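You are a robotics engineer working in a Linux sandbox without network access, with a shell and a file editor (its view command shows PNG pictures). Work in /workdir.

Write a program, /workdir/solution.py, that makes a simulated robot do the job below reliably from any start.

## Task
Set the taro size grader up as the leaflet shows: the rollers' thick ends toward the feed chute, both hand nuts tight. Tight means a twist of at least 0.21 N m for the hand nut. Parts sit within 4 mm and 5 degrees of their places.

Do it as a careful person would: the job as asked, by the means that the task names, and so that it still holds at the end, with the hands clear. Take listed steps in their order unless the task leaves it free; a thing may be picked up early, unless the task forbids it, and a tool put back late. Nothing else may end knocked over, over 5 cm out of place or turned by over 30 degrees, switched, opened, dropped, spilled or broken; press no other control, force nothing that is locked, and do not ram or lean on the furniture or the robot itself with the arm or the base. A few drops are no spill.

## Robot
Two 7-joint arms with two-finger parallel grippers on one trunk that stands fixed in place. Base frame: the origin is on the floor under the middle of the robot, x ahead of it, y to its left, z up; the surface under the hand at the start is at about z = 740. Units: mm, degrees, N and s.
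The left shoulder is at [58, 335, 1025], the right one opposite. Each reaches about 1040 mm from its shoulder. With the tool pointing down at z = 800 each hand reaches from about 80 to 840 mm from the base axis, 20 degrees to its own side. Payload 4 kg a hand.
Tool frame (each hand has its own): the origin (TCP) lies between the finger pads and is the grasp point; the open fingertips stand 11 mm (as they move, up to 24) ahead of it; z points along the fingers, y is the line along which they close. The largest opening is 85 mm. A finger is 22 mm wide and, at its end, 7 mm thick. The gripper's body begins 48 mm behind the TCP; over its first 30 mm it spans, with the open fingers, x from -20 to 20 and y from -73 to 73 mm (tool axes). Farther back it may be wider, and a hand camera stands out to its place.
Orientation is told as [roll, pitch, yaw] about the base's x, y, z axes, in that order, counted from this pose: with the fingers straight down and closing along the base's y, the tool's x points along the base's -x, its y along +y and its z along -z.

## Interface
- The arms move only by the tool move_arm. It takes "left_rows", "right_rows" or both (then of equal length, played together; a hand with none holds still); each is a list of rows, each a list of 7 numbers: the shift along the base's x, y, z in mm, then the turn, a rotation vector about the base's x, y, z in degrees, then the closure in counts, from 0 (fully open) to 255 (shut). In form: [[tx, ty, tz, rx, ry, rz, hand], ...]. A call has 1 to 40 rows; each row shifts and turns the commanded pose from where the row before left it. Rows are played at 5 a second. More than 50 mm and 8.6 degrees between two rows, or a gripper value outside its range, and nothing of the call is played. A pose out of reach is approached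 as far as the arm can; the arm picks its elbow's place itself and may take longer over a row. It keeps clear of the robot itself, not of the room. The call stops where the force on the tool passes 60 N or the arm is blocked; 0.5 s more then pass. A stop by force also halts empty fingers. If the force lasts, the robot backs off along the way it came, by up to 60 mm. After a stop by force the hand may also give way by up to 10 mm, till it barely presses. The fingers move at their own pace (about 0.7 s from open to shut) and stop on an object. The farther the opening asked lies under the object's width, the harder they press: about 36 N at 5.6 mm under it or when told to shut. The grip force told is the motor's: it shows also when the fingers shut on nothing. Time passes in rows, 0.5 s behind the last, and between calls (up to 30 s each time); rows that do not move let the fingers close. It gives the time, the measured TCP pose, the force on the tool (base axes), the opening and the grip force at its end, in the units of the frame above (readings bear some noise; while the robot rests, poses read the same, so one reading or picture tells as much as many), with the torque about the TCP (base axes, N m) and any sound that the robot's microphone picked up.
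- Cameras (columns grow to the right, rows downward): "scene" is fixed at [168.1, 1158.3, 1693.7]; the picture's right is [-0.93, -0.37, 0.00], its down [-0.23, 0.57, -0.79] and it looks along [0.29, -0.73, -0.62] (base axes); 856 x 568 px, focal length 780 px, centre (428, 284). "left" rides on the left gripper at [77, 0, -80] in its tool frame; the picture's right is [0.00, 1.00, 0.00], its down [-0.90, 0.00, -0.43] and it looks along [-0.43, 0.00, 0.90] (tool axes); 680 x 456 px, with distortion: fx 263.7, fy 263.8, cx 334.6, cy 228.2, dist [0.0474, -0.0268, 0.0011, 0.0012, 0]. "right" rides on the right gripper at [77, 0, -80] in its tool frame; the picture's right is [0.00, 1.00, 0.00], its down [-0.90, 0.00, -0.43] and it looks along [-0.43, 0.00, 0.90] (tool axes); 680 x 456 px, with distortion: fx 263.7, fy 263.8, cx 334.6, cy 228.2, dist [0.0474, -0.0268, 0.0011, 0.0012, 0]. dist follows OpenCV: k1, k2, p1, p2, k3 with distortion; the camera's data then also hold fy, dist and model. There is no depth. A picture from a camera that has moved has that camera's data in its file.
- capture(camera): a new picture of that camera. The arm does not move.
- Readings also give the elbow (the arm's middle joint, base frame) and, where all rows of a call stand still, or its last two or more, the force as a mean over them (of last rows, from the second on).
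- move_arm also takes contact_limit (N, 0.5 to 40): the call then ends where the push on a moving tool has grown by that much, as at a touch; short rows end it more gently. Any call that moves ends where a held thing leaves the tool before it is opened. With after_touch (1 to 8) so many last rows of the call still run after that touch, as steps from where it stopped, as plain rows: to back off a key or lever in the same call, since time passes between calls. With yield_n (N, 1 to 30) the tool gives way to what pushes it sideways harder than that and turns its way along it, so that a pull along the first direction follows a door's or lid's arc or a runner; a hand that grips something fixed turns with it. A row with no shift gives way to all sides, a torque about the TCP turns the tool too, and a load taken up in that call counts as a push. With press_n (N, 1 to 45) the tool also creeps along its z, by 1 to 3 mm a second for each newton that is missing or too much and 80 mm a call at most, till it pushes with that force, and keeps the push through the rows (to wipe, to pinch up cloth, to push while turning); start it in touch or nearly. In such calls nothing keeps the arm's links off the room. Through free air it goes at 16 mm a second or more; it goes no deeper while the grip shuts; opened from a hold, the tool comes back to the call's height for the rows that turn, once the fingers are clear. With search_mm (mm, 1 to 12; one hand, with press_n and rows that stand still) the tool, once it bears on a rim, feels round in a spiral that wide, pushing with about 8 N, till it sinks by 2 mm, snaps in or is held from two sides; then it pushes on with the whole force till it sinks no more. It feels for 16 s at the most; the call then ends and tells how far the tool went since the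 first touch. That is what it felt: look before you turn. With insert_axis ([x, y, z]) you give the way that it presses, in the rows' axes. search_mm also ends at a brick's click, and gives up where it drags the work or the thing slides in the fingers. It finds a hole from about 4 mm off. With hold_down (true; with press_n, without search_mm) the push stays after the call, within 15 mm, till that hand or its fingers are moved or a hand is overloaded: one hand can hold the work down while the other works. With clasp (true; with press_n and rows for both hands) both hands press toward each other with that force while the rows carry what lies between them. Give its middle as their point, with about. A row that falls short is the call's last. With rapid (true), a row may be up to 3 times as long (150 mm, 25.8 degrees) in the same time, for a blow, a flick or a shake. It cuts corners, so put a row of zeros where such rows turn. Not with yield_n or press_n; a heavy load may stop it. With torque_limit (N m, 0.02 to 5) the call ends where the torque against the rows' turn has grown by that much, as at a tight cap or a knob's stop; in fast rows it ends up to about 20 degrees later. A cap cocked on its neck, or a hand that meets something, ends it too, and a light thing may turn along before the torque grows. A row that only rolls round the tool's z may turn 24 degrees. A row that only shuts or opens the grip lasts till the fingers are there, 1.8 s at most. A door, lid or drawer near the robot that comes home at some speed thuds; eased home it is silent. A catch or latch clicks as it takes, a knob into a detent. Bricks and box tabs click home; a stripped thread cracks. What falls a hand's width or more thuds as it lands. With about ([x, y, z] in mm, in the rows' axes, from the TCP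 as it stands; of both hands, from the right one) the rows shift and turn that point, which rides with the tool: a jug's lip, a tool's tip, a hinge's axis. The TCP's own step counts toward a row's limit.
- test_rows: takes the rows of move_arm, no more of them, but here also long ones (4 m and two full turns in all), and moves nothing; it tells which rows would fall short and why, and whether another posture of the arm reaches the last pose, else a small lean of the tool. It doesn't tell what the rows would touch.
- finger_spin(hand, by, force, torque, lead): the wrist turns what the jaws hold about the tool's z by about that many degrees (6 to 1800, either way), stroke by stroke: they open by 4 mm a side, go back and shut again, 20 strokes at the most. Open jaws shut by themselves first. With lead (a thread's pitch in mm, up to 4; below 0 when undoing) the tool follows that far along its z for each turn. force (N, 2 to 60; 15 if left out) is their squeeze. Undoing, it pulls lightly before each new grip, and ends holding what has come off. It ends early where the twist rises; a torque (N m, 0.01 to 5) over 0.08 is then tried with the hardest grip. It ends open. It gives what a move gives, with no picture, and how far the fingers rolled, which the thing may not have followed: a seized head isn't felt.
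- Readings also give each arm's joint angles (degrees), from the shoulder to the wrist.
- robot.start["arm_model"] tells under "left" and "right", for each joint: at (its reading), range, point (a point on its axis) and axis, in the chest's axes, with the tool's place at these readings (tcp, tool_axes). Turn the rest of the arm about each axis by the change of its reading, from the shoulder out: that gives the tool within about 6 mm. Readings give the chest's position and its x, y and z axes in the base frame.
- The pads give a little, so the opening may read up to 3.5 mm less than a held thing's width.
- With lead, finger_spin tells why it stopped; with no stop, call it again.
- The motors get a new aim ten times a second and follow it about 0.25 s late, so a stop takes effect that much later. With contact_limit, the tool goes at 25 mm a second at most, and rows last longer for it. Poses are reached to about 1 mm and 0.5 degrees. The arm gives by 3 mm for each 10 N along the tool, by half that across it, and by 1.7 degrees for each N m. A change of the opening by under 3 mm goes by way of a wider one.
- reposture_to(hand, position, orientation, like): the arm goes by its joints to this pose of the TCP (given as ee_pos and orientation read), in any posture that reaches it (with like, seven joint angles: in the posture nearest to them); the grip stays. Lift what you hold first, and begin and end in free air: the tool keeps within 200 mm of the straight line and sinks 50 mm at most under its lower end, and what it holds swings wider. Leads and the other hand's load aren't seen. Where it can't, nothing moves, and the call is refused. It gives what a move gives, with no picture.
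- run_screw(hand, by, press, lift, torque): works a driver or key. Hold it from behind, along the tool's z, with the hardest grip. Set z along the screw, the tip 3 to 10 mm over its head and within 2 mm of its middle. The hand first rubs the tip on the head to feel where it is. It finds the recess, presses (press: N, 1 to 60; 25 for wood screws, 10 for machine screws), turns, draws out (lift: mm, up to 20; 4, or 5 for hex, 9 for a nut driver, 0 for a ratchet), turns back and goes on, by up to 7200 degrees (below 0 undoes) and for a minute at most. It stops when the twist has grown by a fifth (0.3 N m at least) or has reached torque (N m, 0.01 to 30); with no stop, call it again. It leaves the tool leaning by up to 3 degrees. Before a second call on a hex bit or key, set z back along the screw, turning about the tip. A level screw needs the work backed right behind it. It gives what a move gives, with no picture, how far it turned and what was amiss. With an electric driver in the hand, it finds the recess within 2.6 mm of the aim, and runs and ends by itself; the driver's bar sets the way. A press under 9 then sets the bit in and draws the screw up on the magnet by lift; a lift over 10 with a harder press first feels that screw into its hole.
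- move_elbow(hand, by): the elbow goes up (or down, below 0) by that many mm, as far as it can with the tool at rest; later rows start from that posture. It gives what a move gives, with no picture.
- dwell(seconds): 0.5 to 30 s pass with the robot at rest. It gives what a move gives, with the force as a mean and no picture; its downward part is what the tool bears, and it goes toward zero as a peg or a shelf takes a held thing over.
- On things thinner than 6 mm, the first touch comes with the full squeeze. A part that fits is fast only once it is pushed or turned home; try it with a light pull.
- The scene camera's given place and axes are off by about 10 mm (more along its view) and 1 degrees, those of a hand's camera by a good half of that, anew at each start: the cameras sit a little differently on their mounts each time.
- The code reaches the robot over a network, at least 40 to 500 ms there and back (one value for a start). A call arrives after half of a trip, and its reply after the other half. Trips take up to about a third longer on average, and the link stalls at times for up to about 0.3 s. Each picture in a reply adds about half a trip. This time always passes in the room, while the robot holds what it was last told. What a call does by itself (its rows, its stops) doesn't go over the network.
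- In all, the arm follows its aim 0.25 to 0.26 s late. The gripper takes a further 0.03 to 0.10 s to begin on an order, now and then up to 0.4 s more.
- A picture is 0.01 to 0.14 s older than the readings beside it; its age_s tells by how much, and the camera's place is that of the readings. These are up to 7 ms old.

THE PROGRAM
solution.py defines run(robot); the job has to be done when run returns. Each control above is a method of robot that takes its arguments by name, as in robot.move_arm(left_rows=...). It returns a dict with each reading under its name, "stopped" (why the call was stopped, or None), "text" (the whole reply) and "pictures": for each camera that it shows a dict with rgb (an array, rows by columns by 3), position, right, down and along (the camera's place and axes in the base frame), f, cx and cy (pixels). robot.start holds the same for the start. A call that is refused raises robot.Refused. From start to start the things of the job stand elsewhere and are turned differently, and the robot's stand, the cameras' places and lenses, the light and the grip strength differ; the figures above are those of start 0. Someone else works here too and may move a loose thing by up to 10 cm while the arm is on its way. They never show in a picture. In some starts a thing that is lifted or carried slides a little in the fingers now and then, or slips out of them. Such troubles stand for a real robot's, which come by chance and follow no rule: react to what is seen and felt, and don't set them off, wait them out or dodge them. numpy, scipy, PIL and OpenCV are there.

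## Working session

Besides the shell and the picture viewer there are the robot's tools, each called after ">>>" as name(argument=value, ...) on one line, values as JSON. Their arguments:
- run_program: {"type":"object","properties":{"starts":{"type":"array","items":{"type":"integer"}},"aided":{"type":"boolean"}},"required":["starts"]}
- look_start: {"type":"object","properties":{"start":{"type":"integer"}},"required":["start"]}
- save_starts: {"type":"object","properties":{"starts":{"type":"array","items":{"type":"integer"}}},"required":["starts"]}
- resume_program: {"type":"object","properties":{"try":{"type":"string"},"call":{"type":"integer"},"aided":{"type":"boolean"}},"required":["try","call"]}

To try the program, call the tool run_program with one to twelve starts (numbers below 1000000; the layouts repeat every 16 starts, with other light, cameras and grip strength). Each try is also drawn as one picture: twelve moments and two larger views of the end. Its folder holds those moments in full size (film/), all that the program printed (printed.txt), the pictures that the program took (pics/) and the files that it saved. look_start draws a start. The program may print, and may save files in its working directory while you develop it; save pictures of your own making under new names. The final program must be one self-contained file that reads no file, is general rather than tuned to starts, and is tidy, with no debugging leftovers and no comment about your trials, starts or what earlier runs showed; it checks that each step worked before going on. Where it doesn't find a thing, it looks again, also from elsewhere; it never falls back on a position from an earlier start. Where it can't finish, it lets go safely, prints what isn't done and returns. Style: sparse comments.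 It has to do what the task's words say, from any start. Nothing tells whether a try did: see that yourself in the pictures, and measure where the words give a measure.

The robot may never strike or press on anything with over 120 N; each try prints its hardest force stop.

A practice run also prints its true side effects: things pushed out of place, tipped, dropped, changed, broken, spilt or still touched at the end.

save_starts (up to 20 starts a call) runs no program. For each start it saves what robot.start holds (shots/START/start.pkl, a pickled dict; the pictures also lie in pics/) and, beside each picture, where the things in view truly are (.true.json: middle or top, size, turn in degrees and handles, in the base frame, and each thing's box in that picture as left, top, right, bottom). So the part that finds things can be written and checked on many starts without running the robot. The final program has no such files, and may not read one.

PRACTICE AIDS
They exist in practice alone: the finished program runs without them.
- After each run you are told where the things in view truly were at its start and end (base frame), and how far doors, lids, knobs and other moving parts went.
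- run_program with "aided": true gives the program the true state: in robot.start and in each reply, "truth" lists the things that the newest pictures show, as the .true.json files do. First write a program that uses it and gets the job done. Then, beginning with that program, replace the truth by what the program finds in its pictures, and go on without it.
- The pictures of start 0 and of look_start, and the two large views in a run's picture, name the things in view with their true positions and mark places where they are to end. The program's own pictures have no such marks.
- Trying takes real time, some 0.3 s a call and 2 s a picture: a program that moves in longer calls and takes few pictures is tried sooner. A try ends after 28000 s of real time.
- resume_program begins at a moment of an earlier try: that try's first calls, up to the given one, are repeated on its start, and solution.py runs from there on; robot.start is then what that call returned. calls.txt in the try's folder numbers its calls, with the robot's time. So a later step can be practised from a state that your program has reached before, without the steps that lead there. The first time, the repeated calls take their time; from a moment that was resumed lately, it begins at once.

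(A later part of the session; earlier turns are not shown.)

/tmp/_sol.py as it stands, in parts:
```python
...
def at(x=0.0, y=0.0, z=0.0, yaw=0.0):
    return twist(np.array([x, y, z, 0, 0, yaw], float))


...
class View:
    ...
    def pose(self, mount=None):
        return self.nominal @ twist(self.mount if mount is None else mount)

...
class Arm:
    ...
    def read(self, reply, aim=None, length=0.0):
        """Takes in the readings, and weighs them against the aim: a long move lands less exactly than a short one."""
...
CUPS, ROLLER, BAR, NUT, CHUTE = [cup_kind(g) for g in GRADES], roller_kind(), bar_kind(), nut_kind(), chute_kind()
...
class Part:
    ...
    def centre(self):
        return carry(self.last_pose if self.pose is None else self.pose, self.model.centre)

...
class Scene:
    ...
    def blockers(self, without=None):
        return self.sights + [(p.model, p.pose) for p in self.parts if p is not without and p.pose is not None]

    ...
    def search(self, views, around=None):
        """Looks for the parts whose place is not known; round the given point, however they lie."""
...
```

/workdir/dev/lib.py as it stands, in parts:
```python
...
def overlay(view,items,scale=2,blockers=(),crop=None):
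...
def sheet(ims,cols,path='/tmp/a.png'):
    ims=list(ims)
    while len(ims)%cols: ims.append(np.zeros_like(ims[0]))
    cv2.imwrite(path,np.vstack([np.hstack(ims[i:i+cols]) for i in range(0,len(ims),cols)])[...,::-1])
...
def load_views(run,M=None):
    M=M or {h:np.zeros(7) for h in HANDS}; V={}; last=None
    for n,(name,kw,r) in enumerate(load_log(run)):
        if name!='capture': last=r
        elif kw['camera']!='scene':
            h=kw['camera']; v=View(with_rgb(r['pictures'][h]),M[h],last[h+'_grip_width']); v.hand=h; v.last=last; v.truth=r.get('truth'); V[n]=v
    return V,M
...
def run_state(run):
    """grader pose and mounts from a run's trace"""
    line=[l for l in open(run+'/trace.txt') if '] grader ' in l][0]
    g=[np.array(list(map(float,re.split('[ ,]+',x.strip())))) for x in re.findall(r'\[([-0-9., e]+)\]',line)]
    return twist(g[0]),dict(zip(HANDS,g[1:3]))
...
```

```bash
cd /workdir; cat > dev/tn5.py <<'E'
exec(open('/workdir/dev/lib.py').read())
for run,lo,hi,c in [('021_start54',502,513,(622,-121,742))]:
    g,M=run_state('runs/'+run); V,M=load_views('runs/'+run,M)
    sc=Scene({'left':g,'right':g}); sc.limits=np.array([[-450,-700],[300,700.]])
    for p in sc.parts:
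        if p is not sc.steps[3][1]: p.pose=p.goal if p.kind is not CHUTE else at(0,-900,740)
    vs=[V[n] for n in V if lo<=n<=hi]
    sc.search(vs,np.array(c,float))
    p=sc.steps[3][1]; print(run,lo,'FOUND',None if p.pose is None else (p.centre(),p.pose[:3,2],round(p.score,2)),flush=True)
    sheet([overlay(v,[(NUT.model,p.pose)],3,sc.blockers(p),(500,500)) for v in vs],3)
E
OMP_NUM_THREADS=1 python3 dev/tn5.py | cut -c1-130
```

```text
  rate hand nut 4 [723.51 -57.48 803.06  92.98  -5.32   2.03] m 0.52 w 0.18 c 0.74 n 168 delta [-0.71  0.14 -0.48  2.28  1.49  0. 
  rate hand nut 4 [735.76 -85.67 798.36  24.73 134.93 103.  ] m 0.44 w 0.11 c -0.66 n 118 delta [-2.68  2.51  0.73 21.46  6.53  0.
  rate hand nut 4 [714.22 -57.65 801.76  90.93  -0.77  -3.73] m 0.29 w 0.05 c 0.76 n 132 delta [-0.26  3.4   0.07 -0.61 -5.25 -0. 
  rate hand nut 4 [710.5  -57.3  802.15  73.39  66.92 -66.47] m 0.35 w 0.25 c 0.77 n 140 delta [-2.5  -0.04 -0.   -0.73  1.37 -0. 
  rate hand nut 4 [716.45 -77.84 792.15 -62.38 -76.14 -55.84] m 0.63 w 0.31 c 0.68 n 93 delta [ 0.43 -0.78 -0.4   1.42 -6.18  0.  
  rate hand nut 4 [739.76 -59.28 795.74  62.33 -71.4   64.57] m 0.51 w 0.31 c 0.77 n 121 delta [-5.77 -1.38 -2.44  9.33  1.26 -0. 
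  rate hand nut 4 [675.5  -81.18 786.17   0.7  126.18 126.46] m 0.67 w 0.45 c 0.86 n 58 delta [-0.65 -3.71  2.8  -6.01 10.69  0.  
  rate hand nut 4 [ 660.26  -82.26  792.98    2.33 -116.2  -134.61] m 0.48 w 0.19 c -0.63 n 131 delta [-3.53 -0.15 -0.56 -4.86 -6.
  rate hand nut 4 [738.92 -59.23 796.7   63.73 -69.83  63.52] m 0.49 w 0.26 c 0.76 n 139 delta [-2.92 -3.7   0.39 -1.82  2.28 -0. 
  rate hand nut 4 [ 653.62  -57.64  791.4     2.67  123.57 -125.96] m 0.54 w 0.37 c -0.62 n 89 delta [-2.16 -0.35 -0.12 -3.31  8.5
  rate hand nut 4 [666.39 -80.5  760.28 -66.2  -71.35 -69.18] m 0.96 w 0.07 c 0.83 n 47 delta [ 0.93 -0.47  1.5  -8.13 -3.57  0.  
  rate hand nut 4 [665.13 -80.62 767.1  -68.59 -67.03 -65.2 ] m 0.98 w 0.48 c 0.74 n 50 delta [ -0.1   -3.02   2.96 -10.34   4.11 
  rate hand nut 4 [669.32 -77.25 776.84 -60.37 -78.99 -55.94] m 0.71 w 0.35 c 0.75 n 41 delta [-0.46 -0.82  0.43  1.   -0.53  0.  
  rate hand nut 4 [670.74 -80.77 773.76 -68.23  70.78  69.88] m 0.96 w 0.62 c 0.81 n 26 delta [ -1.3   -1.53   2.79 -13.04  -3.59 
021_start54 502 FOUND (array([670.84, -71.27, 773.73]), array([ 0.01,  1.  , -0.  ]), np.float64(0.8))
```

View /tmp/a.png

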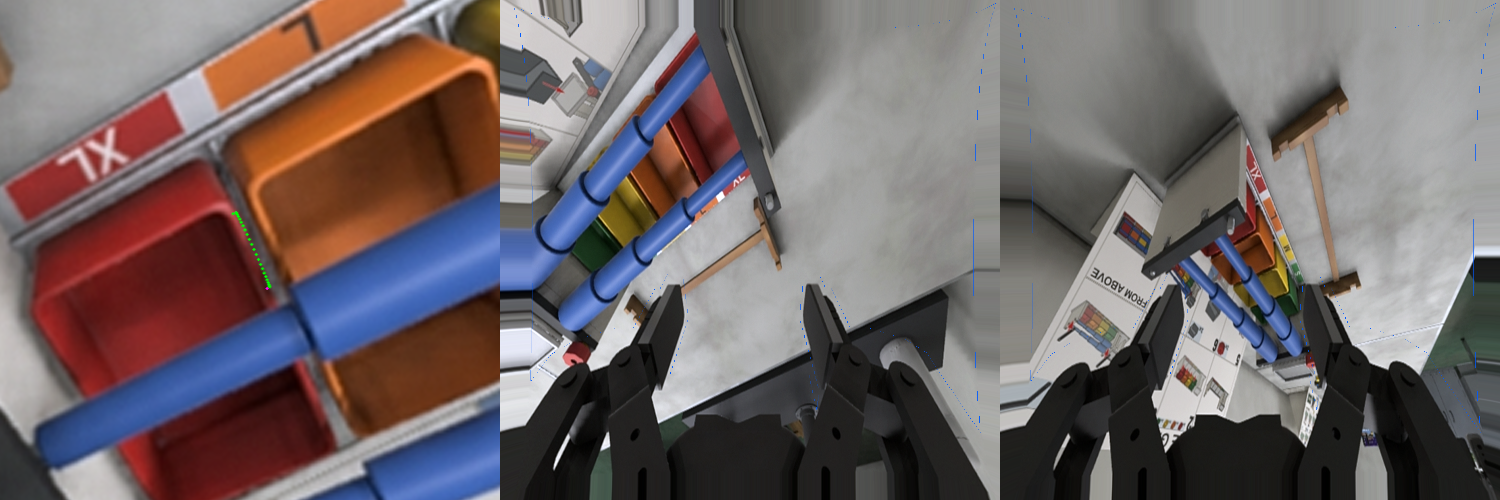

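```bash
cd /workdir && ls && wc -l src/*.py && cat dev/tn4.py
```

```text
__pycache__
dev
pics
runs
shots
solution.py
src
start0
tools_list.py
   196 src/a_geometry.py
   115 src/b_models.py
   257 src/c_vision.py
   201 src/d_search.py
   207 src/e_arm.py
   154 src/f_parts.py
   227 src/g_scene.py
   308 src/h_plan.py
   412 src/i_job.py
     5 src/y_run.py
  2082 total
exec(open('/workdir/dev/lib.py').read())
def trace(*a): pass
for run,lo,hi,c in [('021_start51',337,350,(517,-14,860)),('021_start54',482,493,(509,-129,860)),('021_start54',494,501,(622,-81,742)),('021_start54',502,513,(622,-121,742)),('021_start56',399,412,(516,15,760)),('021_start57',381,392,(498,-51,860))]:
    g,M=run_state('runs/'+run); V,M=load_views('runs/'+run,M)
    sc=Scene({'left':g,'right':g}); sc.limits=np.array([[-450,-700],[300,700.]])
    for p in sc.parts:
        if p is not sc.steps[3][1]: p.pose=p.goal if p.kind is not CHUTE else at(0,-900,740)
    sc.search([V[n] for n in V if lo<=n<=hi],np.array(c,float))
    p=sc.steps[3][1]; print(run,lo,'FOUND',None if p.pose is None else (p.centre(),p.pose[:3,2],round(p.score,2)),flush=True)
```

```bash
cd /workdir && cat src/d_search.py src/g_scene.py
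```

```text
# ---------------------------------------------------------------- finding things

CELL = 3.0
MAP = (400, 560)
PRINTED = [(50, 72), (-50, 60), (-130, 65), (-175, 65), (115, 125), (15, 125), (35, 197), (65, 202)]
BLANK = [(-50, 20), (-150, 20), (150, 20), (-50, 125), (50, 153), (150, 100), (-150, 103), (88, 80), (12, 88)]


def map_plane(origin, z):
    """The grid on which pictures are laid flat, square to the grader."""
    return origin @ at(-CELL * MAP[0] / 2 - 90, -CELL * MAP[1] / 2, z) @ np.diag([CELL, CELL, 1, 1])


def find_grader(views):
    """Tries the frame on pairs of colour patches that lie as far apart as its labels do."""
    guesses = []
    for view in views:
        patches = []
        for grade in GRADES:
            mask = ((view.likeness(grade) > 0.5) * view.clear()).astype(np.uint8)
            mask = cv2.morphologyEx(mask, cv2.MORPH_CLOSE, np.ones((7, 7)))
            for outline in cv2.findContours(mask, cv2.RETR_EXTERNAL, cv2.CHAIN_APPROX_SIMPLE)[0]:
                flat = np.array([view.on_plane(uv, TABLE + BAY_FLOOR)[:2] for uv in outline[:, 0]], np.float32)
                middle, size, _ = cv2.minAreaRect(flat)
                if 50 < max(size) < 85 and 8 < min(size) < 26:
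                    patches.append((bay(grade), np.array(middle)))
        for (y0, first), (y1, second) in itertools.combinations(patches, 2):
            if y1 > y0 and abs(norm(second - first) - (y1 - y0)) < 15:
                pose = at(*first, TABLE, heading(second - first) - 90) @ at(-LABEL_ROW, -y0)
                guesses.append((y1 - y0, pose))
    guesses.sort(key=lambda guess: -guess[0])
    fits = [fit(GRADER, pose, views, reaches=(10, 6, 4, 4), tolerance=3) for _, pose in guesses[:2]]
    best = max(fits, key=lambda f: f.match, default=None)
    return best.pose if best and best.match > 0.45 else None


def find_leaflet(views, grader):
    """Slides the leaflet's pattern of drawings and blanks about behind the grader."""
    spots = carry(CARD, np.c_[np.zeros(len(PRINTED + BLANK)), PRINTED + BLANK])
    signs = np.r_[np.full(len(PRINTED), 1 / len(PRINTED)), np.full(len(BLANK), -1 / len(BLANK))]
    shifts = level(np.mgrid[85:300:6, -400:400:8].reshape(2, -1).T, 0)
    layers = [(v, cv2.blur(v.likeness("ink"), (7, 7)), v.unhidden([(GRADER, grader)])) for v in views]
    guesses = []
    for yaw in range(-30, 31, 3):
        points = carry(grader, shifts[:, None] + carry(at(yaw=yaw), spots))
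        ink, seen = 0.2, 0.5
        for view, layer, usable in layers:
            uv = view.project(points)
            weight = sample(usable, uv)
            ink, seen = ink + weight * sample(layer, uv), seen + weight
        scores = ink / seen @ signs
        guesses.append((scores.max(), grader @ at(*shifts[scores.argmax()], yaw)))
    score, pose = max(guesses, key=lambda guess: guess[0])
    return fit(LEAFLET, pose, views, ON_TABLE, (6, 4, 3), [(GRADER, grader)]).pose if score > 0.4 else None


def find_bench(views, grader, blockers):
    """The bench's extent in the grader's frame, from the dark lines along its edges."""
    plane, total, seen = map_plane(grader, 0), 0, 0
    for view in views:
        weight = view.flatten(view.unhidden(blockers), plane, MAP)
        total, seen = total + weight * view.flatten(view.rgb.mean(2), plane, MAP), seen + weight
    light = np.ma.masked_where(seen < 0.9, total / np.maximum(seen, 0.9))
    limits = np.zeros((2, 2))
    for axis, side in itertools.product((0, 1), (0, 1)):
        order = slice(None, None, 2 * side - 1)
        lines = (light if axis else light.T)[order]
        place = (map_plane(np.eye(4), 0)[axis, 3] + CELL * np.arange(MAP[axis]))[order]
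        middle = lines[:, lines.shape[1] // 4:lines.shape[1] * 5 // 6]
        fall = np.ma.median(middle[:-3] - middle[3:], axis=1).filled(0)
        fall *= (place[:-3] * (2 * side - 1) > 310) & (middle[3:].count(1) > 60)
        limits[side, axis] = place[1 + np.argmax(fall > 0.6 * fall.max())]
    return limits


def colour_contrast(model, pose, views, blockers):
    """By how much the model's colour is commoner within its outline than just outside it."""
    sums, counts = np.zeros(2), np.zeros(2)
    for view in views:
        eye, like = view.pose()[:3, 3], view.likeness(model.colour_name)
        body = view.silhouette([s for s in model.solids if s.colour], pose)
        ring = cv2.dilate(body, np.ones((17, 17))) - cv2.dilate(body, np.ones((5, 5)))
        ring = ring * view.unhidden([(m, T) for m, T in blockers if m.colour_name == model.colour_name])
        rows, columns = np.nonzero(body * view.clear())
        pixels = np.c_[columns, rows][::1 + len(rows) // 300]
        corners = carry(pose, model.frame[::3])
        nearest = corners[norm(pixels[:, None] - view.project(corners), axis=2).argmin(1)]
        points = eye + view.rays(pixels) * (norm(nearest - eye, axis=1, keepdims=True) - min(model.high - model.low))
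        pixels = pixels[~hidden(blockers, points, eye)]
        sums += like[pixels[:, 1], pixels[:, 0]].sum(), (like * ring).sum()
        counts += len(pixels), ring.sum()
    inside, outside = sums / np.maximum(counts, 1)
    return inside - outside


def brass_seen(nut, pose, views, blockers):
    """From -1 to 1, how brassy rather than red the nut's collar looks; 0 where it is hidden."""
    points, normals, votes = carry(pose, COLLAR), COLLAR_NORMALS @ pose[:3, :3].T, [0] * 4
    for view in views:
        eye, uv = view.pose()[:3, 3], view.project(points)
        facing = (unit(eye - points) * normals).sum(1) > 0.35
        shown = facing & (sample(view.clear(), uv) > 0) & ~hidden([(nut, pose), *blockers], points, eye)
        votes += list(np.clip(sample(view.rgb, uv)[shown] @ (-5, 12.5, -7.5), -1, 1))
    return np.mean(votes)


def collar_fits(nut, pose, views, blockers):
    """Whether a hand nut has its collar where this pose has it, and not at the other end."""
    return brass_seen(nut, pose, views, blockers) > brass_seen(nut, pose @ END_FOR_END, views, blockers) + 0.1


def footprints(model, rest, views, masks, origin, limits):
    """Poses at which the model, resting so, fills a patch of its colour; the likeliest first."""
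    corners = carry(rest, np.vstack([s.corners for s in model.solids if s.colour]))
    low, high = corners[:, 2].min(), corners[:, 2].max()
    boxy = np.mean(np.minimum(corners[:, 2] - low, high - corners[:, 2]) < 1) > 0.4
    heights = [0.9 * low + 0.1 * high, 0.1 * low + 0.9 * high] if boxy else [(low + high) / 2]
    first = np.maximum((limits[0] - map_plane(np.eye(4), 0)[:2, 3]) // CELL, 0)
    size = tuple(int(n) for n in (limits[1] - limits[0]) // CELL)
    planes, total, seen = [map_plane(origin, z) @ at(*first) for z in heights], 0, 0
    for view, mask in zip(views, masks):
        weight = np.min([view.flatten(mask, plane, size) for plane in planes], axis=0)
        like = np.min([view.flatten(view.likeness(model.colour_name), plane, size) for plane in planes], axis=0)
        total, seen = total + weight * like, seen + weight
    evidence = ((total + 0.03) / (seen + 0.1)).astype(np.float32)
    half, scores = int(norm(corners[:, :2], axis=1).max() / CELL) + 6, []
    yaws = np.arange(0, 360, min(500 / model.radius, 30))
    for yaw in yaws:
        shape = np.zeros((2 * half + 1, 2 * half + 1), np.uint8)
        outline = cv2.convexHull(np.round((carry(at(yaw=yaw), corners)[:, :2] / CELL + half) * 8).astype(np.int32))
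        cv2.fillConvexPoly(shape, outline, 1, shift=3)
        core, ring = cv2.erode(shape, np.ones((2, 2))), cv2.dilate(shape, np.ones((7, 7))) - shape
        kernel = (core / core.sum() - ring / ring.sum()).astype(np.float32)
        scores.append(cv2.filter2D(evidence, -1, kernel, borderType=cv2.BORDER_CONSTANT))
    best, guesses = np.max(scores, axis=0), []
    while best.max() > 0.3 and len(guesses) < 4:
        row, column = np.unravel_index(best.argmax(), best.shape)
        x, y, _ = carry(map_plane(np.eye(4), 0), np.r_[first + (column, row), 0])
        guesses.append(origin @ at(x, y, 0, yaws[np.argmax([s[row, column] for s in scores])]) @ rest)
        shape = np.round(carry(inv(planes[0]) @ guesses[-1] @ inv(rest), corners)[:, :2]).astype(np.int32)
        cv2.fillConvexPoly(best, cv2.convexHull(shape), 0)
        cv2.circle(best, (int(column), int(row)), 8, 0, -1)
    return guesses


def colour_cloud(colour, views, blockers, plane, shape):
    """For the cells above a plane, how much they look like the colour from all sides."""
    total, seen = np.zeros((2, *shape[::-1]), np.float32)
    for view in views:
        layers = np.dstack([view.likeness(colour), view.clear(), view.relief(blockers, colour)]).astype(np.float32)
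        for k in range(shape[2]):
            like, clear, ground = cv2.split(view.flatten(layers, plane @ at(z=k), shape[:2]))
            weight = clear * (ground < (plane @ at(z=k))[2, 3])
            total[k] += weight * like
            seen[k] += weight
    return ((total / (seen + 0.5)) ** 3).T


def tumbled_poses(model, views, blockers, around):
    """Poses of any tilt and height at which the model fills a cloud of its colour; likely and level ones first."""
    cell, half = np.clip(min(model.high - model.low) / 4, 2.5, 5), 170 + model.radius
    plane = at(around[0] - half, around[1] - half, TABLE + 1) @ np.diag([cell, cell, cell, 1])
    shape = (int(2 * half / cell), int(2 * half / cell), int(220 / cell))
    cloud = colour_cloud(model.colour_name, views, blockers, plane, shape)
    cells, dice = np.argwhere(cloud > 0.2), np.random.default_rng(0)
    if len(cells) < 20:
        return []
    points = dice.uniform(model.low - 12, model.high + 12, (4000, 3))
    distance = np.min([solid.distance(points) for solid in model.solids if solid.colour], axis=0)
    body, halo = (points[chosen][:60] - model.centre for chosen in (distance < 0, (distance > 5) & (distance < 12)))
    probes = np.vstack([body, halo]).T / cell
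    signs = np.r_[np.full(len(body), 1 / len(body)), np.full(len(halo), -0.7 / len(halo))]

    def score(turns, places):
        filled = map_coordinates(cloud, (turns @ probes + places[..., None]).swapaxes(0, 1), order=1) @ signs
        return filled + 0.25 * ((turns[:, 2] ** 4).sum(1) - 1)

    turns = Rotation.from_quat(dice.normal(size=(20000, 4))).as_matrix()
    odds = cloud[tuple(cells.T)].astype(float) ** 2
    places = dice.choice(cells, len(turns), p=odds / odds.sum()) - turns @ body[0] / cell
    scores = score(turns, places)
    turns, places, scores = (values[np.argsort(-scores)[:200]] for values in (turns, places, scores))
    for size in np.geomspace(12, 1, 150):
        spin = dice.normal(size=places.shape) * size / np.sqrt((body ** 2).mean(0) @ (1 - np.eye(3))) / 2
        new = turns @ Rotation.from_rotvec(spin).as_matrix(), places + dice.normal(size=places.shape) * size / cell / 2
        new += (score(*new),)
        improved = new[2] > scores
        for values, fresh in zip((turns, places, scores), new):
            values[improved] = fresh[improved]
    return [twist(np.r_[carry(plane, places[k]), Rotation.from_matrix(turns[k]).as_rotvec(degrees=True)])
            @ at(*-model.centre) for k in np.argsort(-scores) if scores[k] > 0.05]


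def best_views(model, pose, views, blockers, count=3):
    """The views that show the most of a thing."""
    def shown(view):
        return len(visible_edges(view, model, pose, blockers)[0]) / norm(view.pose()[:3, 3] - pose[:3, 3])

    return sorted(views, key=shown)[-count:] if len(views) > count else views


# ---------------------------------------------------------------- what stands where

SURE, GOOD, FAIR = 0.8, 0.7, 0.52
COARSE, FINE = (16, 10, 6, 4, 2.5, 2), (4, 2.5, 2, 2)
AS_BOLTED = np.array([0.5, 0.5, 0.3, 0.01, 0.01, 0.08])
HELD_FAST = np.array([0.25, 0.3, 0.25, 0.3, 0.3, 0.3])
SLID = np.array([6, 0.4, 6, 0.8, 8, 0.8])
SLIDES = ([(x, z, 0) for z in (0, 5, 10, 15) for x in (0, 6, -6)]
          + [(0, z, angle) for angle in (7, -7, 15, -15, 28, -28) for z in (0, 8)])
SET_DOWN = np.array([5, 5, 3, 3, 3, 5.0])
SEATED = np.array([1.5, 1.5, 1, 1, 1, 1.0])
Rating = namedtuple("Rating", "score pose")


def better(first, second):
    return second if second.score > first.score else first


class Setback(Exception):
    """A step did not work out and has to be planned anew."""


class Surprise(Setback):
    """Things have been moved."""


class DeadEnd(Setback):
    """There is nothing to try, unless a new look shows more."""


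class Scene:
    def __init__(self, graders):
        """Each arm sees the grader at a slightly different place."""
        grader = graders["left"] @ twist(untwist(inv(graders["left"]) @ graders["right"]) / 2)
        self.graders, self.grader, self.limits = graders, grader, None
        self.sights, self.walls, self.rest, self.doubted = [(GRADER, grader)], [], [], []
        self.steps = [[Part(kind, grader @ goal) for kind, goal in step] for step in STEPS]
        self.parts = [part for step in self.steps for part in step]

    def blockers(self, without=None):
        return self.sights + [(p.model, p.pose) for p in self.parts if p is not without and p.pose is not None]

    def obstacles(self, without=None):
        return self.blockers(without) + self.rest + self.walls

    def fixtures(self):
        return self.sights + self.rest + self.walls

    def goal_for(self, part, hand):
        return self.graders[hand] @ inv(self.grader) @ part.goal

    def missing(self):
        return [part for part in self.parts if part.pose is None]

    def in_seat_of(self, part):
        """The loose parts that lie where this one belongs."""
        loose = [other for other in self.parts if other is not part and other.pose is not None and not other.fitted]
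        way_in = [(part.model, moved(part.goal, z * Z)) for z in (0, 15, 30)]
        return [other for other in loose if gap(other.model, other.pose, way_in, 2) < 1]

    def find_surroundings(self, views):
        leaflet = find_leaflet(best_views(LEAFLET, self.grader @ at(x=130), views, [], 6), self.grader)
        if leaflet is not None:
            self.sights = [(GRADER, self.grader), (LEAFLET, leaflet)]
        self.limits = find_bench(views, self.grader, self.sights)
        self.walls = [(WALL, self.grader @ at(x=self.limits[1, 0])),
                      (WALL, self.grader @ at(y=self.limits[0, 1], yaw=-90))]
        return leaflet is not None

    def rate(self, part, pose, views, spread, reaches, most_views=3):
        """Fits the part near this pose; gives how well it agrees with the pictures, and the pose."""
        blockers = self.blockers(part)
        views = best_views(part.model, pose, views, blockers, most_views)
        found = fit(part.model, pose, views, spread, reaches, blockers)
        contrast = colour_contrast(part.model, found.pose, views, blockers)
        if part.kind is NUT:
            found = found._replace(pose=found.pose @ at(yaw=untwist(inv(found.pose) @ pose)[5]))
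            contrast -= 0 if collar_fits(part.model, found.pose, views, blockers) else 1.5
        trace('  rate', part.kind.name, len(reaches), untwist(found.pose), 'm %.2f w %.2f c %.2f n %d' % (found.match, found.weakest, contrast, found.count), 'delta', untwist(inv(pose) @ found.pose))
        return Rating((found.match + found.weakest + contrast) / 3 * (found.count > 15), found.pose)

    def measure(self, part, guesses, views, spread=ON_TABLE):
        """The best fit of the part from these guesses."""
        best, views = Rating(0, guesses[0]), best_views(part.model, guesses[0], views, self.blockers(part))
        for guess in guesses:
            if best.score < SURE:
                best = better(best, self.rate(part, guess, views, spread, COARSE))
        for guess in [guesses[0]] + [moved(best.pose, 3 * side) for side in (X, -X, Y, -Y)]:
            if 0.3 < best.score < SURE:
                best = better(best, self.rate(part, guess, views, spread, FINE))
        return best

    def confirm(self, part, view):
        """Measures a part anew, and loses track of loose ones that are gone. Tells whether all is as it was."""
        guesses = [part.pose @ slip for slip in part.kind.mistaken] if part.lies_flat() else [part.pose]
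        found = self.measure(part, guesses, [view], ON_TABLE if part.lies_flat() else SEATED)
        gone = [other for other in self.parts if other is not part and self.has_gone(other, view)]
        shift = part.shift_to(found.pose)
        if found.score > FAIR:
            part.pose = found.pose
        elif self.found_there_again(part):
            shift = 0
        else:
            gone.append(part)
        for other in gone:
            other.lose()
        return shift < 6 and not gone

    def found_there_again(self, part):
        """Whether the part was missed at this very place before, and yet was then seen there from other sides."""
        others = [place for place in self.doubted if norm(place - part.centre()) > 4]
        again = len(others) < len(self.doubted)
        self.doubted = others if again else others + [part.centre()]
        return again

    def has_gone(self, part, view):
        if part.fitted or part.pose is None:
            return False
        outline = view.silhouette(part.model.solids, part.pose)
        shown = outline * view.unhidden(self.blockers(part))
        if shown.sum() < max(300, 0.6 * outline.sum()):
            return False
        share = view.likeness(part.model.colour_name)[shown > 0].mean()
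        trace('  there', part.kind.name, '%.2f' % share, shown.sum())
        return share < 0.2 and not self.found_there_again(part)

    def verify(self, part, views):
        """Tells whether a part sits in its place; else notes where it is, if it is near."""
        close = self.rate(part, part.pose, views, SEATED, FINE)
        if close.score < SURE:
            loose = self.rate(part, part.pose, views, SET_DOWN, COARSE)
            close = loose if loose.score > close.score + 0.05 else close
        if close.score < 0.45:
            part.lose()
            return False
        shift, part.pose = part.shift_to(close.pose), part.pose if part.shift_to(close.pose) < 3.5 else close.pose
        trace('VERIFY', part.kind.name, '%.2f %.1f' % (close.score, shift))
        return shift < 3.5

    def seat(self, part, hand, view):
        """The part's place as this hand sees it from close by."""
        axes = at(*part.goal[:3, 3])
        found = fit(GRADER, self.graders[hand], [view], AS_BOLTED, (3, 2, 2), self.blockers()[1:], axes)
        trace('   local grader', (found.pose @ inv(self.grader) @ part.goal - part.goal)[:3, 3], 'prior', (self.graders[hand] @ inv(self.grader) @ part.goal - part.goal)[:3, 3], found.match, found.count)
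        return (found.pose if found.match > 0.5 else self.graders[hand]) @ inv(self.grader) @ part.goal

    def in_hand(self, part, view, pads):
        """Where a held part is: it can slide between the pads and turn about the line between them."""
        blockers = self.blockers(part)
        fast = fit(part.model, part.pose, [view], HELD_FAST, (3, 2, 2), blockers, pads, judged=SLID)
        trace('  fast', part.kind.name, untwist(inv(part.pose) @ fast.pose), 'm %.2f w %.2f n %d c %.2f' % fast[1:])

        def merit(found):
            shown = min(1, (found.count + 1) / (0.75 * fast.count + 1))
            return (found.closeness + found.weakest / 2) * shown - part.shift_to(found.pose) / 250

        best, to_beat = fast, merit(fast) + 0.05
        for x, z, angle in SLIDES:
            if to_beat < 1.3:
                guess = pads @ twist(np.array([x, 0, z, 0, angle, 0])) @ inv(pads) @ part.pose
                slid = fit(part.model, guess, [view], SLID, (6, 4, 3, 2, 2), blockers, pads)
                if merit(slid) > to_beat:
                    best, to_beat = slid, merit(slid)
        if best is not fast: trace('  slid', part.kind.name, untwist(inv(part.pose) @ best.pose), 'm %.2f w %.2f n %d c %.2f' % best[1:])
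        return best.pose if best.match > 0.5 else None

    def find_lying(self, part, rest, views):
        model, blockers = part.model, self.blockers()
        masks = [view.unhidden(blockers) for view in views]
        for guess in footprints(model, rest, views, masks, self.grader, self.limits):
            if gap(model, guess, blockers, 0) > -6:
                found = self.measure(part, [guess @ slip for slip in part.kind.mistaken], views)
                if found.score > FAIR and gap(model, found.pose, blockers, 0) > -4:
                    return found
        return Rating(0, None)

    def find_tumbled(self, part, views, around):
        """Looks for a part that has fallen over or lies on other things."""
        def tried_before(pose):
            marks = [carry(pose @ alike, part.kind.marks) for alike in part.kind.alike]
            return any(norm(marks - carry(other, part.kind.marks), axis=2).max(1).min() < 6
                       and max((inv(other) @ pose @ alike)[2, 2] for alike in part.kind.alike) > 0.9 for other in tried)

        best, tried, model, blockers = Rating(0, None), [], part.model, self.blockers()
        spread = np.r_[FREE[:3], np.sqrt((model.high - model.low) ** 2 @ (1 - np.eye(3))) / 20]
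        for guess in tumbled_poses(model, views, blockers + [(label, self.grader) for label in LABELS], around):
            if len(tried) < 14 and best.score < SURE and not tried_before(guess):
                tried.append(guess)
                rough = fit(model, guess, best_views(model, guess, views, blockers, 4), spread, COARSE[:4], blockers,
                            guess @ at(*model.centre)).pose
                if part.kind is NUT and not collar_fits(model, rough, views, blockers):
                    rough = rough @ END_FOR_END
                found = self.rate(part, rough, views, FREE, FINE, 4)
                room = min(gap(model, found.pose, blockers), carry(found.pose, model.corners)[:, 2].min() - TABLE)
                if room > -4 and min(gap(model, found.pose, self.rest), room) < 5:
                    best = better(best, found)
        return best

    def search(self, views, around=None):
        """Looks for the parts whose place is not known; round the given point, however they lie."""
        for part in sorted(self.missing(), key=lambda p: (p.kind is BAR) + 2 * (p.kind is NUT)):
            best, enough = Rating(0, None), FAIR if around is None else SURE
            for rest in part.kind.rests:
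                best = best if best.score > enough else better(best, self.find_lying(part, rest, views))
            if around is not None and best.score < SURE:
                near = part.last_pose[2, 3] > TABLE + 3 and part.last_pose is not part.goal
                tumbled = self.measure(part, [part.last_pose, part.goal], views, SET_DOWN) if near else best
                tumbled = tumbled if tumbled.score > SURE else better(tumbled, self.find_tumbled(part, views, around))
                best = tumbled if tumbled.score > best.score + 0.06 else best
            part.score, part.pose = best if best.score > FAIR else (0, None)
        rollers = [part.pose for part in self.parts if part.kind is ROLLER and part.pose is not None]
        if len(rollers) == 2 and all(abs(T[2] - ROLLER.rests[0][2] - (0, 0, 0, TABLE)).max() < 0.01 for T in rollers):
            self.rest = [(ROLLER_REST, at(*sum(rollers)[:2, 3] / 2, TABLE, heading(rollers[0][:, 0])))]

    def way_up(self, part):
        """The direction in which a part comes free of what is round it."""
        if any(norm(carry(p.goal, p.model.centre) - part.centre()) < 30 for p in self.parts if p.kind is part.kind):
            return Z
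        obstacles = self.blockers(part)

        def room(direction):
            return min(gap(part.model, moved(part.pose, direction * s), obstacles, 1) for s in (8, 16, 30, 50, 80, 120))

        slanting = [unit(carry(at(yaw=yaw), X * slope) + Z) for slope in (0.6, 2) for yaw in range(0, 360, 45)]
        return Z if room(Z) > 0 else max([Z] + slanting, key=room)
```

```bash
cd /workdir && cat src/i_job.py
```

```text
# ---------------------------------------------------------------- the job

TIGHT, PITCH = 0.38, 1.25
MOST_SETBACKS, MOST_DEAD_ENDS = 12, 3


def check(stopped):
    if stopped:
        raise Setback(stopped)


class Job:
    def __init__(self, robot):
        self.robot = robot
        self.arms = [Arm(robot, hand) for hand in HANDS]
        for arm, other in zip(self.arms, self.arms[::-1]):
            arm.neighbour = other.body()
        self.scene, self.busy = None, self.arms[0]
        self.held = self.grasp = None
        self.dead_ends = 0

    # moving and looking

    def planner(self, part, obstacles=None):
        return Planner(self.scene, self.arms, part, obstacles)

    def hand(self, arm, opening=None):
        load = (self.held.model, inv(self.grasp.tool)) if self.held and arm is self.busy else None
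        return Hand(arm, self.scene.obstacles(self.held), arm.opening, opening or arm.opening, load=load)

    def go(self, arm, goal, opening=None):
        """Moves one hand, once the other is out of the way."""
        if goal is None:
            raise Setback("there is no room for the hand")
        if arm is not self.busy:
            self.travel(self.busy, self.busy.parking)
        self.busy = arm
        self.travel(arm, goal, opening)

    def travel(self, arm, goal, opening=None):
        poses = self.hand(arm, opening).route(goal) if self.scene else arm.sweep(arm.aim, goal)
        stopped = arm.travel(poses, opening, most_turn=45 if arm.side < 0 else 100)
        if stopped == FELL_SHORT:
            arm.unreached.append(goal)
        check(stopped)

    def withdraw(self, direction, least=30, cramped=False):
        """Moves the hand carefully out into the open."""
        arm = self.busy
        out = self.hand(arm).way_out(arm.aim, direction, least)
        out = arm.within_reach(moved(arm.aim, direction * least)) if out is None else out
        poses = glide(arm.aim, out, step=12, turn_step=3)
        felt = len(poses) if cramped else 1
        check(arm.play(poses[:felt], rest=0, contact_limit=15) or arm.play(poses[felt:]))

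    def look_from(self, arm, pose):
        self.go(arm, arm.within_reach(pose), 85)
        return arm.look()

    def look_at(self, arm, centre, distance, earlier):
        """Adds a view of a point to the earlier ones, if the hand can get to see it."""
        pose = viewpoint(arm, self.scene, centre, distance, earlier[-5:])
        return earlier if pose is None else earlier + [self.look_from(arm, pose)]

    def survey(self, shift):
        """Finds the grader, corrects both cameras' mounts on it, and finds all else."""
        views, close, self.scene = [], [], None
        for arm in self.arms[::-1]:
            arm.mount[:] = 0
            self.travel(arm, moved(arm.aim, Z * max(arm.parking[2, 3] - arm.aim[2, 3], 0)))
            self.travel(arm, arm.parking)
            if arm.flipped:
                arm.unwind()
        for arm in self.arms:
            views.append(self.look_from(arm, pointing((400, arm.side * 350, 1040), 180, (0, -10))))
            for x, y, z in ((680, 330, 1060), (540, 60, 1080)):
                close.append(self.look_from(arm, pointing((x - shift, arm.side * (y - shift), z), 180, (0, -25))))
            grader = find_grader(close[-2:]) if arm is self.arms[0] else grader
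            if grader is None:
                raise Setback("the grader is not to be seen")
            for y, yaw, lean in ((-40, 90, 12), (120, 0, 5), (200, -90, 8), (330, 0, 0)):
                over = pointing((-50, arm.side * y, 225), 180 + arm.side * yaw, (0, -lean))
                close.append(self.look_from(arm, grader @ over))
            views.append(self.look_from(arm, pointing((380, arm.side * 60, 1030), 180, (0, -10))))
        grader = fit(GRADER, grader, close, reaches=(10, 10, 6, 4, 2.5), calibrate=True).pose
        own = {arm.hand: fit(GRADER, grader, [view for view in close if view.mount is arm.mount],
                             reaches=(2.5, 2, 2), calibrate=True) for arm in self.arms}
        scene = Scene({hand: found.pose for hand, found in own.items()})
        trace('grader', untwist(scene.grader), [a.mount for a in self.arms], [(untwist(f.pose), f.match) for f in own.values()])
        if min(found.match for found in own.values()) < 0.5 or not scene.find_surroundings(views + close):
            raise Setback("the grader and its leaflet are not seen clearly")
        scene.search(views + close)
        self.scene = scene

    def look_round(self, part):
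        """Looks for a part from several sides of where it last was, then all over the bench.

        After a dead end, a poor likeness is taken only if there is no better one.
        """
        scene, last = self.scene, part.centre()
        corner, size = scene.limits[0], scene.limits[1] - scene.limits[0]
        bench = carry(scene.grader, level(corner + size * np.mgrid[0.2:0.6:2j, 0.13:0.87:4j].reshape(2, -1).T, 0))
        views, best = [], Rating(0, None)
        for spot in [last, last] + sorted(bench, key=lambda point: norm(point - last)):
            arm = min(self.arms, key=lambda a: norm(a.shoulder - spot) - 100 * (a is self.busy))
            part.pose = best.pose
            for _ in range(3):
                views = self.look_at(arm, np.r_[spot[:2], TABLE + 30], 210, views)
            part.pose = None
            scene.search(views[-6:], spot)
            best = better(best, Rating(part.score, part.pose))
            if best.score > (GOOD if self.dead_ends == 1 else FAIR):
                break
        part.pose, part.sought = best.pose, best.pose is None

    def look_closely(self, part):
        """Checks from two sides that a fitted part sits in its place."""
        arm, centre = self.busy, part.centre()
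        views = [arm.look()] if norm(arm.pose[:3, 3] - centre) < 100 + part.model.radius else []
        for _ in range(2 - len(views)):
            views = self.look_at(arm, centre, 70 + 0.4 * part.model.radius, views)
        part.fitted = self.scene.verify(part, views)

    def inspect(self, parts):
        """Looks the fitted parts over from above, and closely at any that seem out of place."""
        views = []
        for y in (-140, 30, 200):
            views = self.look_at(self.busy, carry(self.scene.grader, np.array([-20, y, 100])), 170, views)
        for part in parts:
            seen = self.scene.rate(part, part.pose, views, SEATED, FINE)
            if seen.score < 0.4 or part.shift_to(seen.pose) > 3.5:
                self.look_closely(part)
        return all(part.fitted for part in parts)

    # handling a part

    def grip(self, part, move):
        arm, grasp, part.pose = move.arm, move.grasp, move.source
        tool = part.pose @ grasp.taking
        self.go(arm, Hand(arm, self.scene.obstacles(), grasp.opening).way_out(tool, -tool[:3, 2], 45), grasp.opening)
        if not self.scene.confirm(part, arm.look()):
            raise Surprise("things are not where they were")
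        tool = part.pose @ grasp.taking
        near = tool @ at(z=-32)
        check(arm.feel(near) or arm.settle(near, 1.5 * part.kind.play))
        stopped = arm.feel(tool, step=3)
        trace('at grasp', untwist(inv(tool) @ arm.pose))
        if stopped and norm((arm.pose - tool)[:3, 3]) > 3:
            part.lose()
            raise Setback(stopped)
        arm.settle(tool, 1.5 * part.kind.play)
        miss = untwist(inv(tool) @ arm.pose)
        arm.play([], opening=0, rest=3)
        trace('closed', arm.opening, arm.force, miss)
        if not arm.holds(grasp.width):
            part.lose()
            arm.play([], opening=grasp.opening, rest=3)
            raise Setback("the fingers did not close on it")
        self.held, self.grasp = part, grasp._replace(tool=grasp.tool @ twist(miss * (1, 0, 1, 0, 1, 0)))
        part.fitted = False

    def check_grip(self):
        if not self.busy.holds(self.grasp.width):
            raise Setback("it has left the fingers")

    def check_hold(self, view):
        """Measures how the part sits in the fingers. Gives how far it has slid; None if that is not to be seen."""
        arm, part = self.busy, self.held
        part.pose = arm.pose @ inv(self.grasp.tool)
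        pose = self.scene.in_hand(part, view, arm.pose @ at(z=fingertip(self.grasp.width) - 10))
        if pose is None:
            return None
        slid, part.pose, self.grasp = part.shift_to(pose), pose, self.grasp._replace(tool=inv(pose) @ arm.pose)
        return slid

    def hover(self, target):
        """Carries the part to above its target. Gives a view of it there; None if it does not show the part."""
        arm = self.busy
        for _ in range(3):
            if not self.planner(self.held).can_put(arm, self.grasp, target):
                raise Setback("it has slid too far in the fingers")
            self.go(arm, self.hand(arm).way_out(target @ self.grasp.tool, Z))
            self.check_grip()
            view = arm.look()
            slid = self.check_hold(view)
            if slid is None or slid < 5:
                break
        return None if slid is None else view

    def set_down(self, target):
        arm, part = self.busy, self.held
        self.hover(target)
        tool = target @ self.grasp.tool
        if not arm.feel(moved(tool, 5 * Z), limit=4):
            check(arm.press(2.5, tool[2, 3]))
        self.check_grip()
        self.let_go(target)
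        if part.lies_flat():
            self.scene.confirm(part, arm.look())
        else:
            part.lose()

    def seat(self):
        """Lowers the held part into its place, and lets it feel its way in where it catches."""
        arm, part = self.busy, self.held
        depth = 9.5 if part.kind is NUT else 2.5
        for _ in range(3):
            view = self.hover(part.goal)
            if view is None:
                raise Setback("it is not in the fingers as it was")
            target = self.scene.seat(part, arm.hand, view)
            tool = target @ self.grasp.tool
            over, floor = moved(tool, Z * (part.kind.entry + 3)), tool[2, 3]
            if over[2, 3] < arm.aim[2, 3] - 30:
                check(arm.settle(moved(tool, Z * (arm.aim[2, 3] - floor)), 1.2))
            check(arm.feel(over) or arm.settle(over, part.kind.play, 1.2 * part.model.radius))
            trace('over', (arm.pose - over)[:3, 3], untwist(inv(over) @ arm.pose)[3:], arm.force)
            check(arm.press(2.5, floor))
            trace('down', (arm.pose - tool)[:3, 3], untwist(inv(tool) @ arm.pose)[3:], arm.force, self.robot.last[arm.hand + '_torque'])
            if arm.pose[2, 3] > floor + depth:
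                if part.kind in (BAR, NUT) and arm.pose[2, 3] > floor + part.kind.entry - 6:
                    arm.play([], rest=3, press_n=6, search_mm=5, insert_axis=[0, 0, -1])
                    check(arm.press(2.5, floor))
                else:
                    check(arm.press(3, floor, yield_n=1))
                trace('yielded', (arm.pose - tool)[:3, 3], untwist(inv(tool) @ arm.pose)[3:], arm.force, self.robot.last[arm.hand + '_torque'])
            self.check_grip()
            if arm.pose[2, 3] < floor + depth:
                return target
            self.withdraw(Z, 10)
        raise Setback("it does not go in")

    def tighten(self, target):
        """Spins the nut down until the twist is reached, and tries that twist once more."""
        arm, part, axis = self.busy, self.held, target[:3, 3]
        part.pose, self.held = target, None
        centred = pointing(np.r_[axis[:2], arm.pose[2, 3]], yaw_and_lean(arm.pose)[0])
        if norm(untwist(inv(centred) @ arm.pose)) > 2.5:
            arm.play([], opening=42, rest=3)
            check(arm.feel(centred) or arm.settle(centred, 0.8))
        reached = 0
        for _ in range(7):
            reply = arm.read(self.robot.finger_spin(hand=arm.hand, by=90 if reached else 720, torque=TIGHT, lead=PITCH))
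            arm.closure = closure_for(arm.opening)
            trace('spin', (arm.pose - target @ self.grasp.tool)[:3, 3], arm.opening, arm.force, arm.roll)
            if reply["stopped"] and "torque asked" not in reply["stopped"]:
                break
            reached = reached + 1 if reply["stopped"] else 0
            if reached == 2:
                return
        part.lose()
        raise DeadEnd("the nut does not tighten")

    def let_go(self, target=None):
        arm, part, self.held = self.busy, self.held, None
        arm.play([], opening=max(let_go_opening(self.grasp), arm.opening), rest=3)
        trace('opened', arm.opening, arm.force)
        if part:
            part.pose = target
        self.withdraw(-arm.pose[:3, 2], 45)

    def carry_out(self, part, move):
        on_stud = part.kind is NUT and norm((part.pose - part.goal)[:2, 3]) < 4 and part.shift_to(part.goal) < 10
        way_up, cramped = self.scene.way_up(part), not part.lies_flat()
        self.grip(part, move)
        if not on_stud:
            self.withdraw(way_up, cramped=cramped)
            self.check_grip()
            trace('lifted', move.arm.opening, move.arm.force, self.robot.last[move.arm.hand + '_torque'])
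        if move.target is not part.goal and not on_stud:
            return self.set_down(move.target)
        target = self.scene.goal_for(part, move.arm.hand) if on_stud else self.seat()
        if part.kind is NUT:
            self.tighten(target)
        part.fitted = True
        self.let_go(target)
        self.look_closely(part)

    def clear_hands(self):
        """After a setback: sets down what is still held, and gets the hand into the open."""
        arm, part = self.busy, self.held
        if part:
            arm.play([], rest=3)
            part.pose = arm.pose @ inv(self.grasp.tool)
            if not arm.holds(self.grasp.width):
                self.held = None
                part.lose()
                self.withdraw(Z, 60)
        if self.held:
            try:
                self.withdraw(Z, 10)
                self.check_hold(arm.look())
                self.set_down(self.planner(part).put_aside(arm, self.grasp))
            except Setback:
                if self.held and arm.holds(self.grasp.width):
                    arm.feel(moved(arm.aim, Z * (TABLE - self.hand(arm).bottom(arm.aim))), limit=4)
                    part.pose = arm.pose @ inv(self.grasp.tool)
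                    self.let_go(part.pose)
                    part.lose()
                raise
        elif not self.hand(arm).in_the_open(arm.aim):
            self.withdraw(-arm.pose[:3, 2])
        if arm.flipped:
            check(arm.play([arm.within_reach(moved(arm.aim, Z * max(1120 - arm.aim[2, 3], 0)))]))
            arm.unwind()

    # the steps

    def share_out(self, first, second):
        """Gives each of two like parts the seat that it gets to more easily."""
        def effort(part, other):
            return min(self.planner(part).direct()[0], 30) + 100 * (norm((part.pose - other.goal)[:3, 3]) < 40)

        totals = []
        for _ in range(2):
            first.pose, second.pose = second.pose, first.pose
            totals.append(effort(first, second) + effort(second, first))
        if totals[0] < totals[1]:
            first.pose, second.pose = second.pose, first.pose

    def options(self, step):
        """Yields parts, each with a move that brings the step on or with None; the most urgent first."""
        scene, waiting = self.scene, [part for part in step if not part.fitted]
        known = [part for part in scene.parts if part.pose is not None]
        movable = [part for part in known if not part.fitted or part in step and part.kind is not NUT]

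        def aside(parts):
            return ((part, self.planner(part).staged()) for part in parts)

        def shut_in(part):
            after = [(p.model, p.goal if p in step else p.pose) for p in known if p is not part]
            return not self.planner(part, after + scene.fixtures()).takings(1)

        if len(waiting) == len(step):
            yield from aside(part for part in movable if part not in step and shut_in(part))
        if len(waiting) == 2 and waiting[0].kind is waiting[1].kind:
            self.share_out(*waiting)
        fallen = [part for part in waiting if not part.lies_flat()]
        for group in (fallen, [part for part in waiting if part not in fallen]):
            ready = [part for part in group if not scene.in_seat_of(part)]
            yield from ((part, self.planner(part).direct()[1]) for part in ready)
            yield from aside(p for p in group if p in fallen or p in ready and self.planner(p).puttings(1))
            for part in group:
                yield from aside(self.planner(part).hindrances(movable))

    def next_move(self, step):
        for part, move in self.options(step):
            if move:
                return part, move
        for part in step:
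            if not part.fitted:
                part.lose()
                part.finger_room = max(part.finger_room - 0.75, 0.6)
        raise DeadEnd("no grasp reaches it")

    def advance(self, step):
        """Does the next piece of a step. Tells whether the step is done."""
        if all(part.fitted for part in step):
            return self.inspect(step)
        for part in self.scene.missing():
            if part.pose is None and (part in step or not part.sought):
                self.look_round(part)
            if part.pose is None and part in step:
                raise DeadEnd(f"the {part.kind.name} is not to be seen")
        part, move = self.next_move(step)
        trace('PLAN', part.kind.name, move.arm.hand, 'seat' if move.target is part.goal else 'stage', fmt(move.source @ move.grasp.tool), '->', fmt(move.target @ move.grasp.tool), move.grasp.opening)
        record = (move.arm.hand, move.grasp.tool, part.centre())
        try:
            self.carry_out(part, move)
        except Setback as setback:
            if not isinstance(setback, Surprise):
                part.failed.append(record)
            raise
        return False

    def attempt(self, action, *arguments):
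        try:
            return action(*arguments)
        except (Setback, self.robot.Refused) as setback:
            trace('SETBACK', setback)
            self.robot.capture(camera='scene')
            print("setback:", str(setback).split(";")[0])
            self.dead_ends += isinstance(setback, DeadEnd)
            return False

    def do_step(self, step):
        self.dead_ends = 0
        for _ in range(3 * len(step) + MOST_SETBACKS):
            if self.attempt(lambda: self.clear_hands() or self.advance(step)):
                return True
            if self.dead_ends > MOST_DEAD_ENDS:
                break
        return False

    def park(self):
        self.clear_hands()
        self.travel(self.busy, self.busy.parking)
        return True

    def work(self):
        """Gives what is left undone."""
        for shift in (0, 50, -40):
            if self.scene is None:
                self.attempt(self.survey, shift)
        if self.scene is None:
            return ["everything, since the grader was not found"]
        if all(self.do_step(step) for step in self.scene.steps[FIRST_STEP:]):
            self.attempt(self.inspect, self.scene.parts)
        any(self.attempt(self.park) for _ in range(4))
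        return [part.kind.name for part in self.scene.parts if not part.fitted]
```

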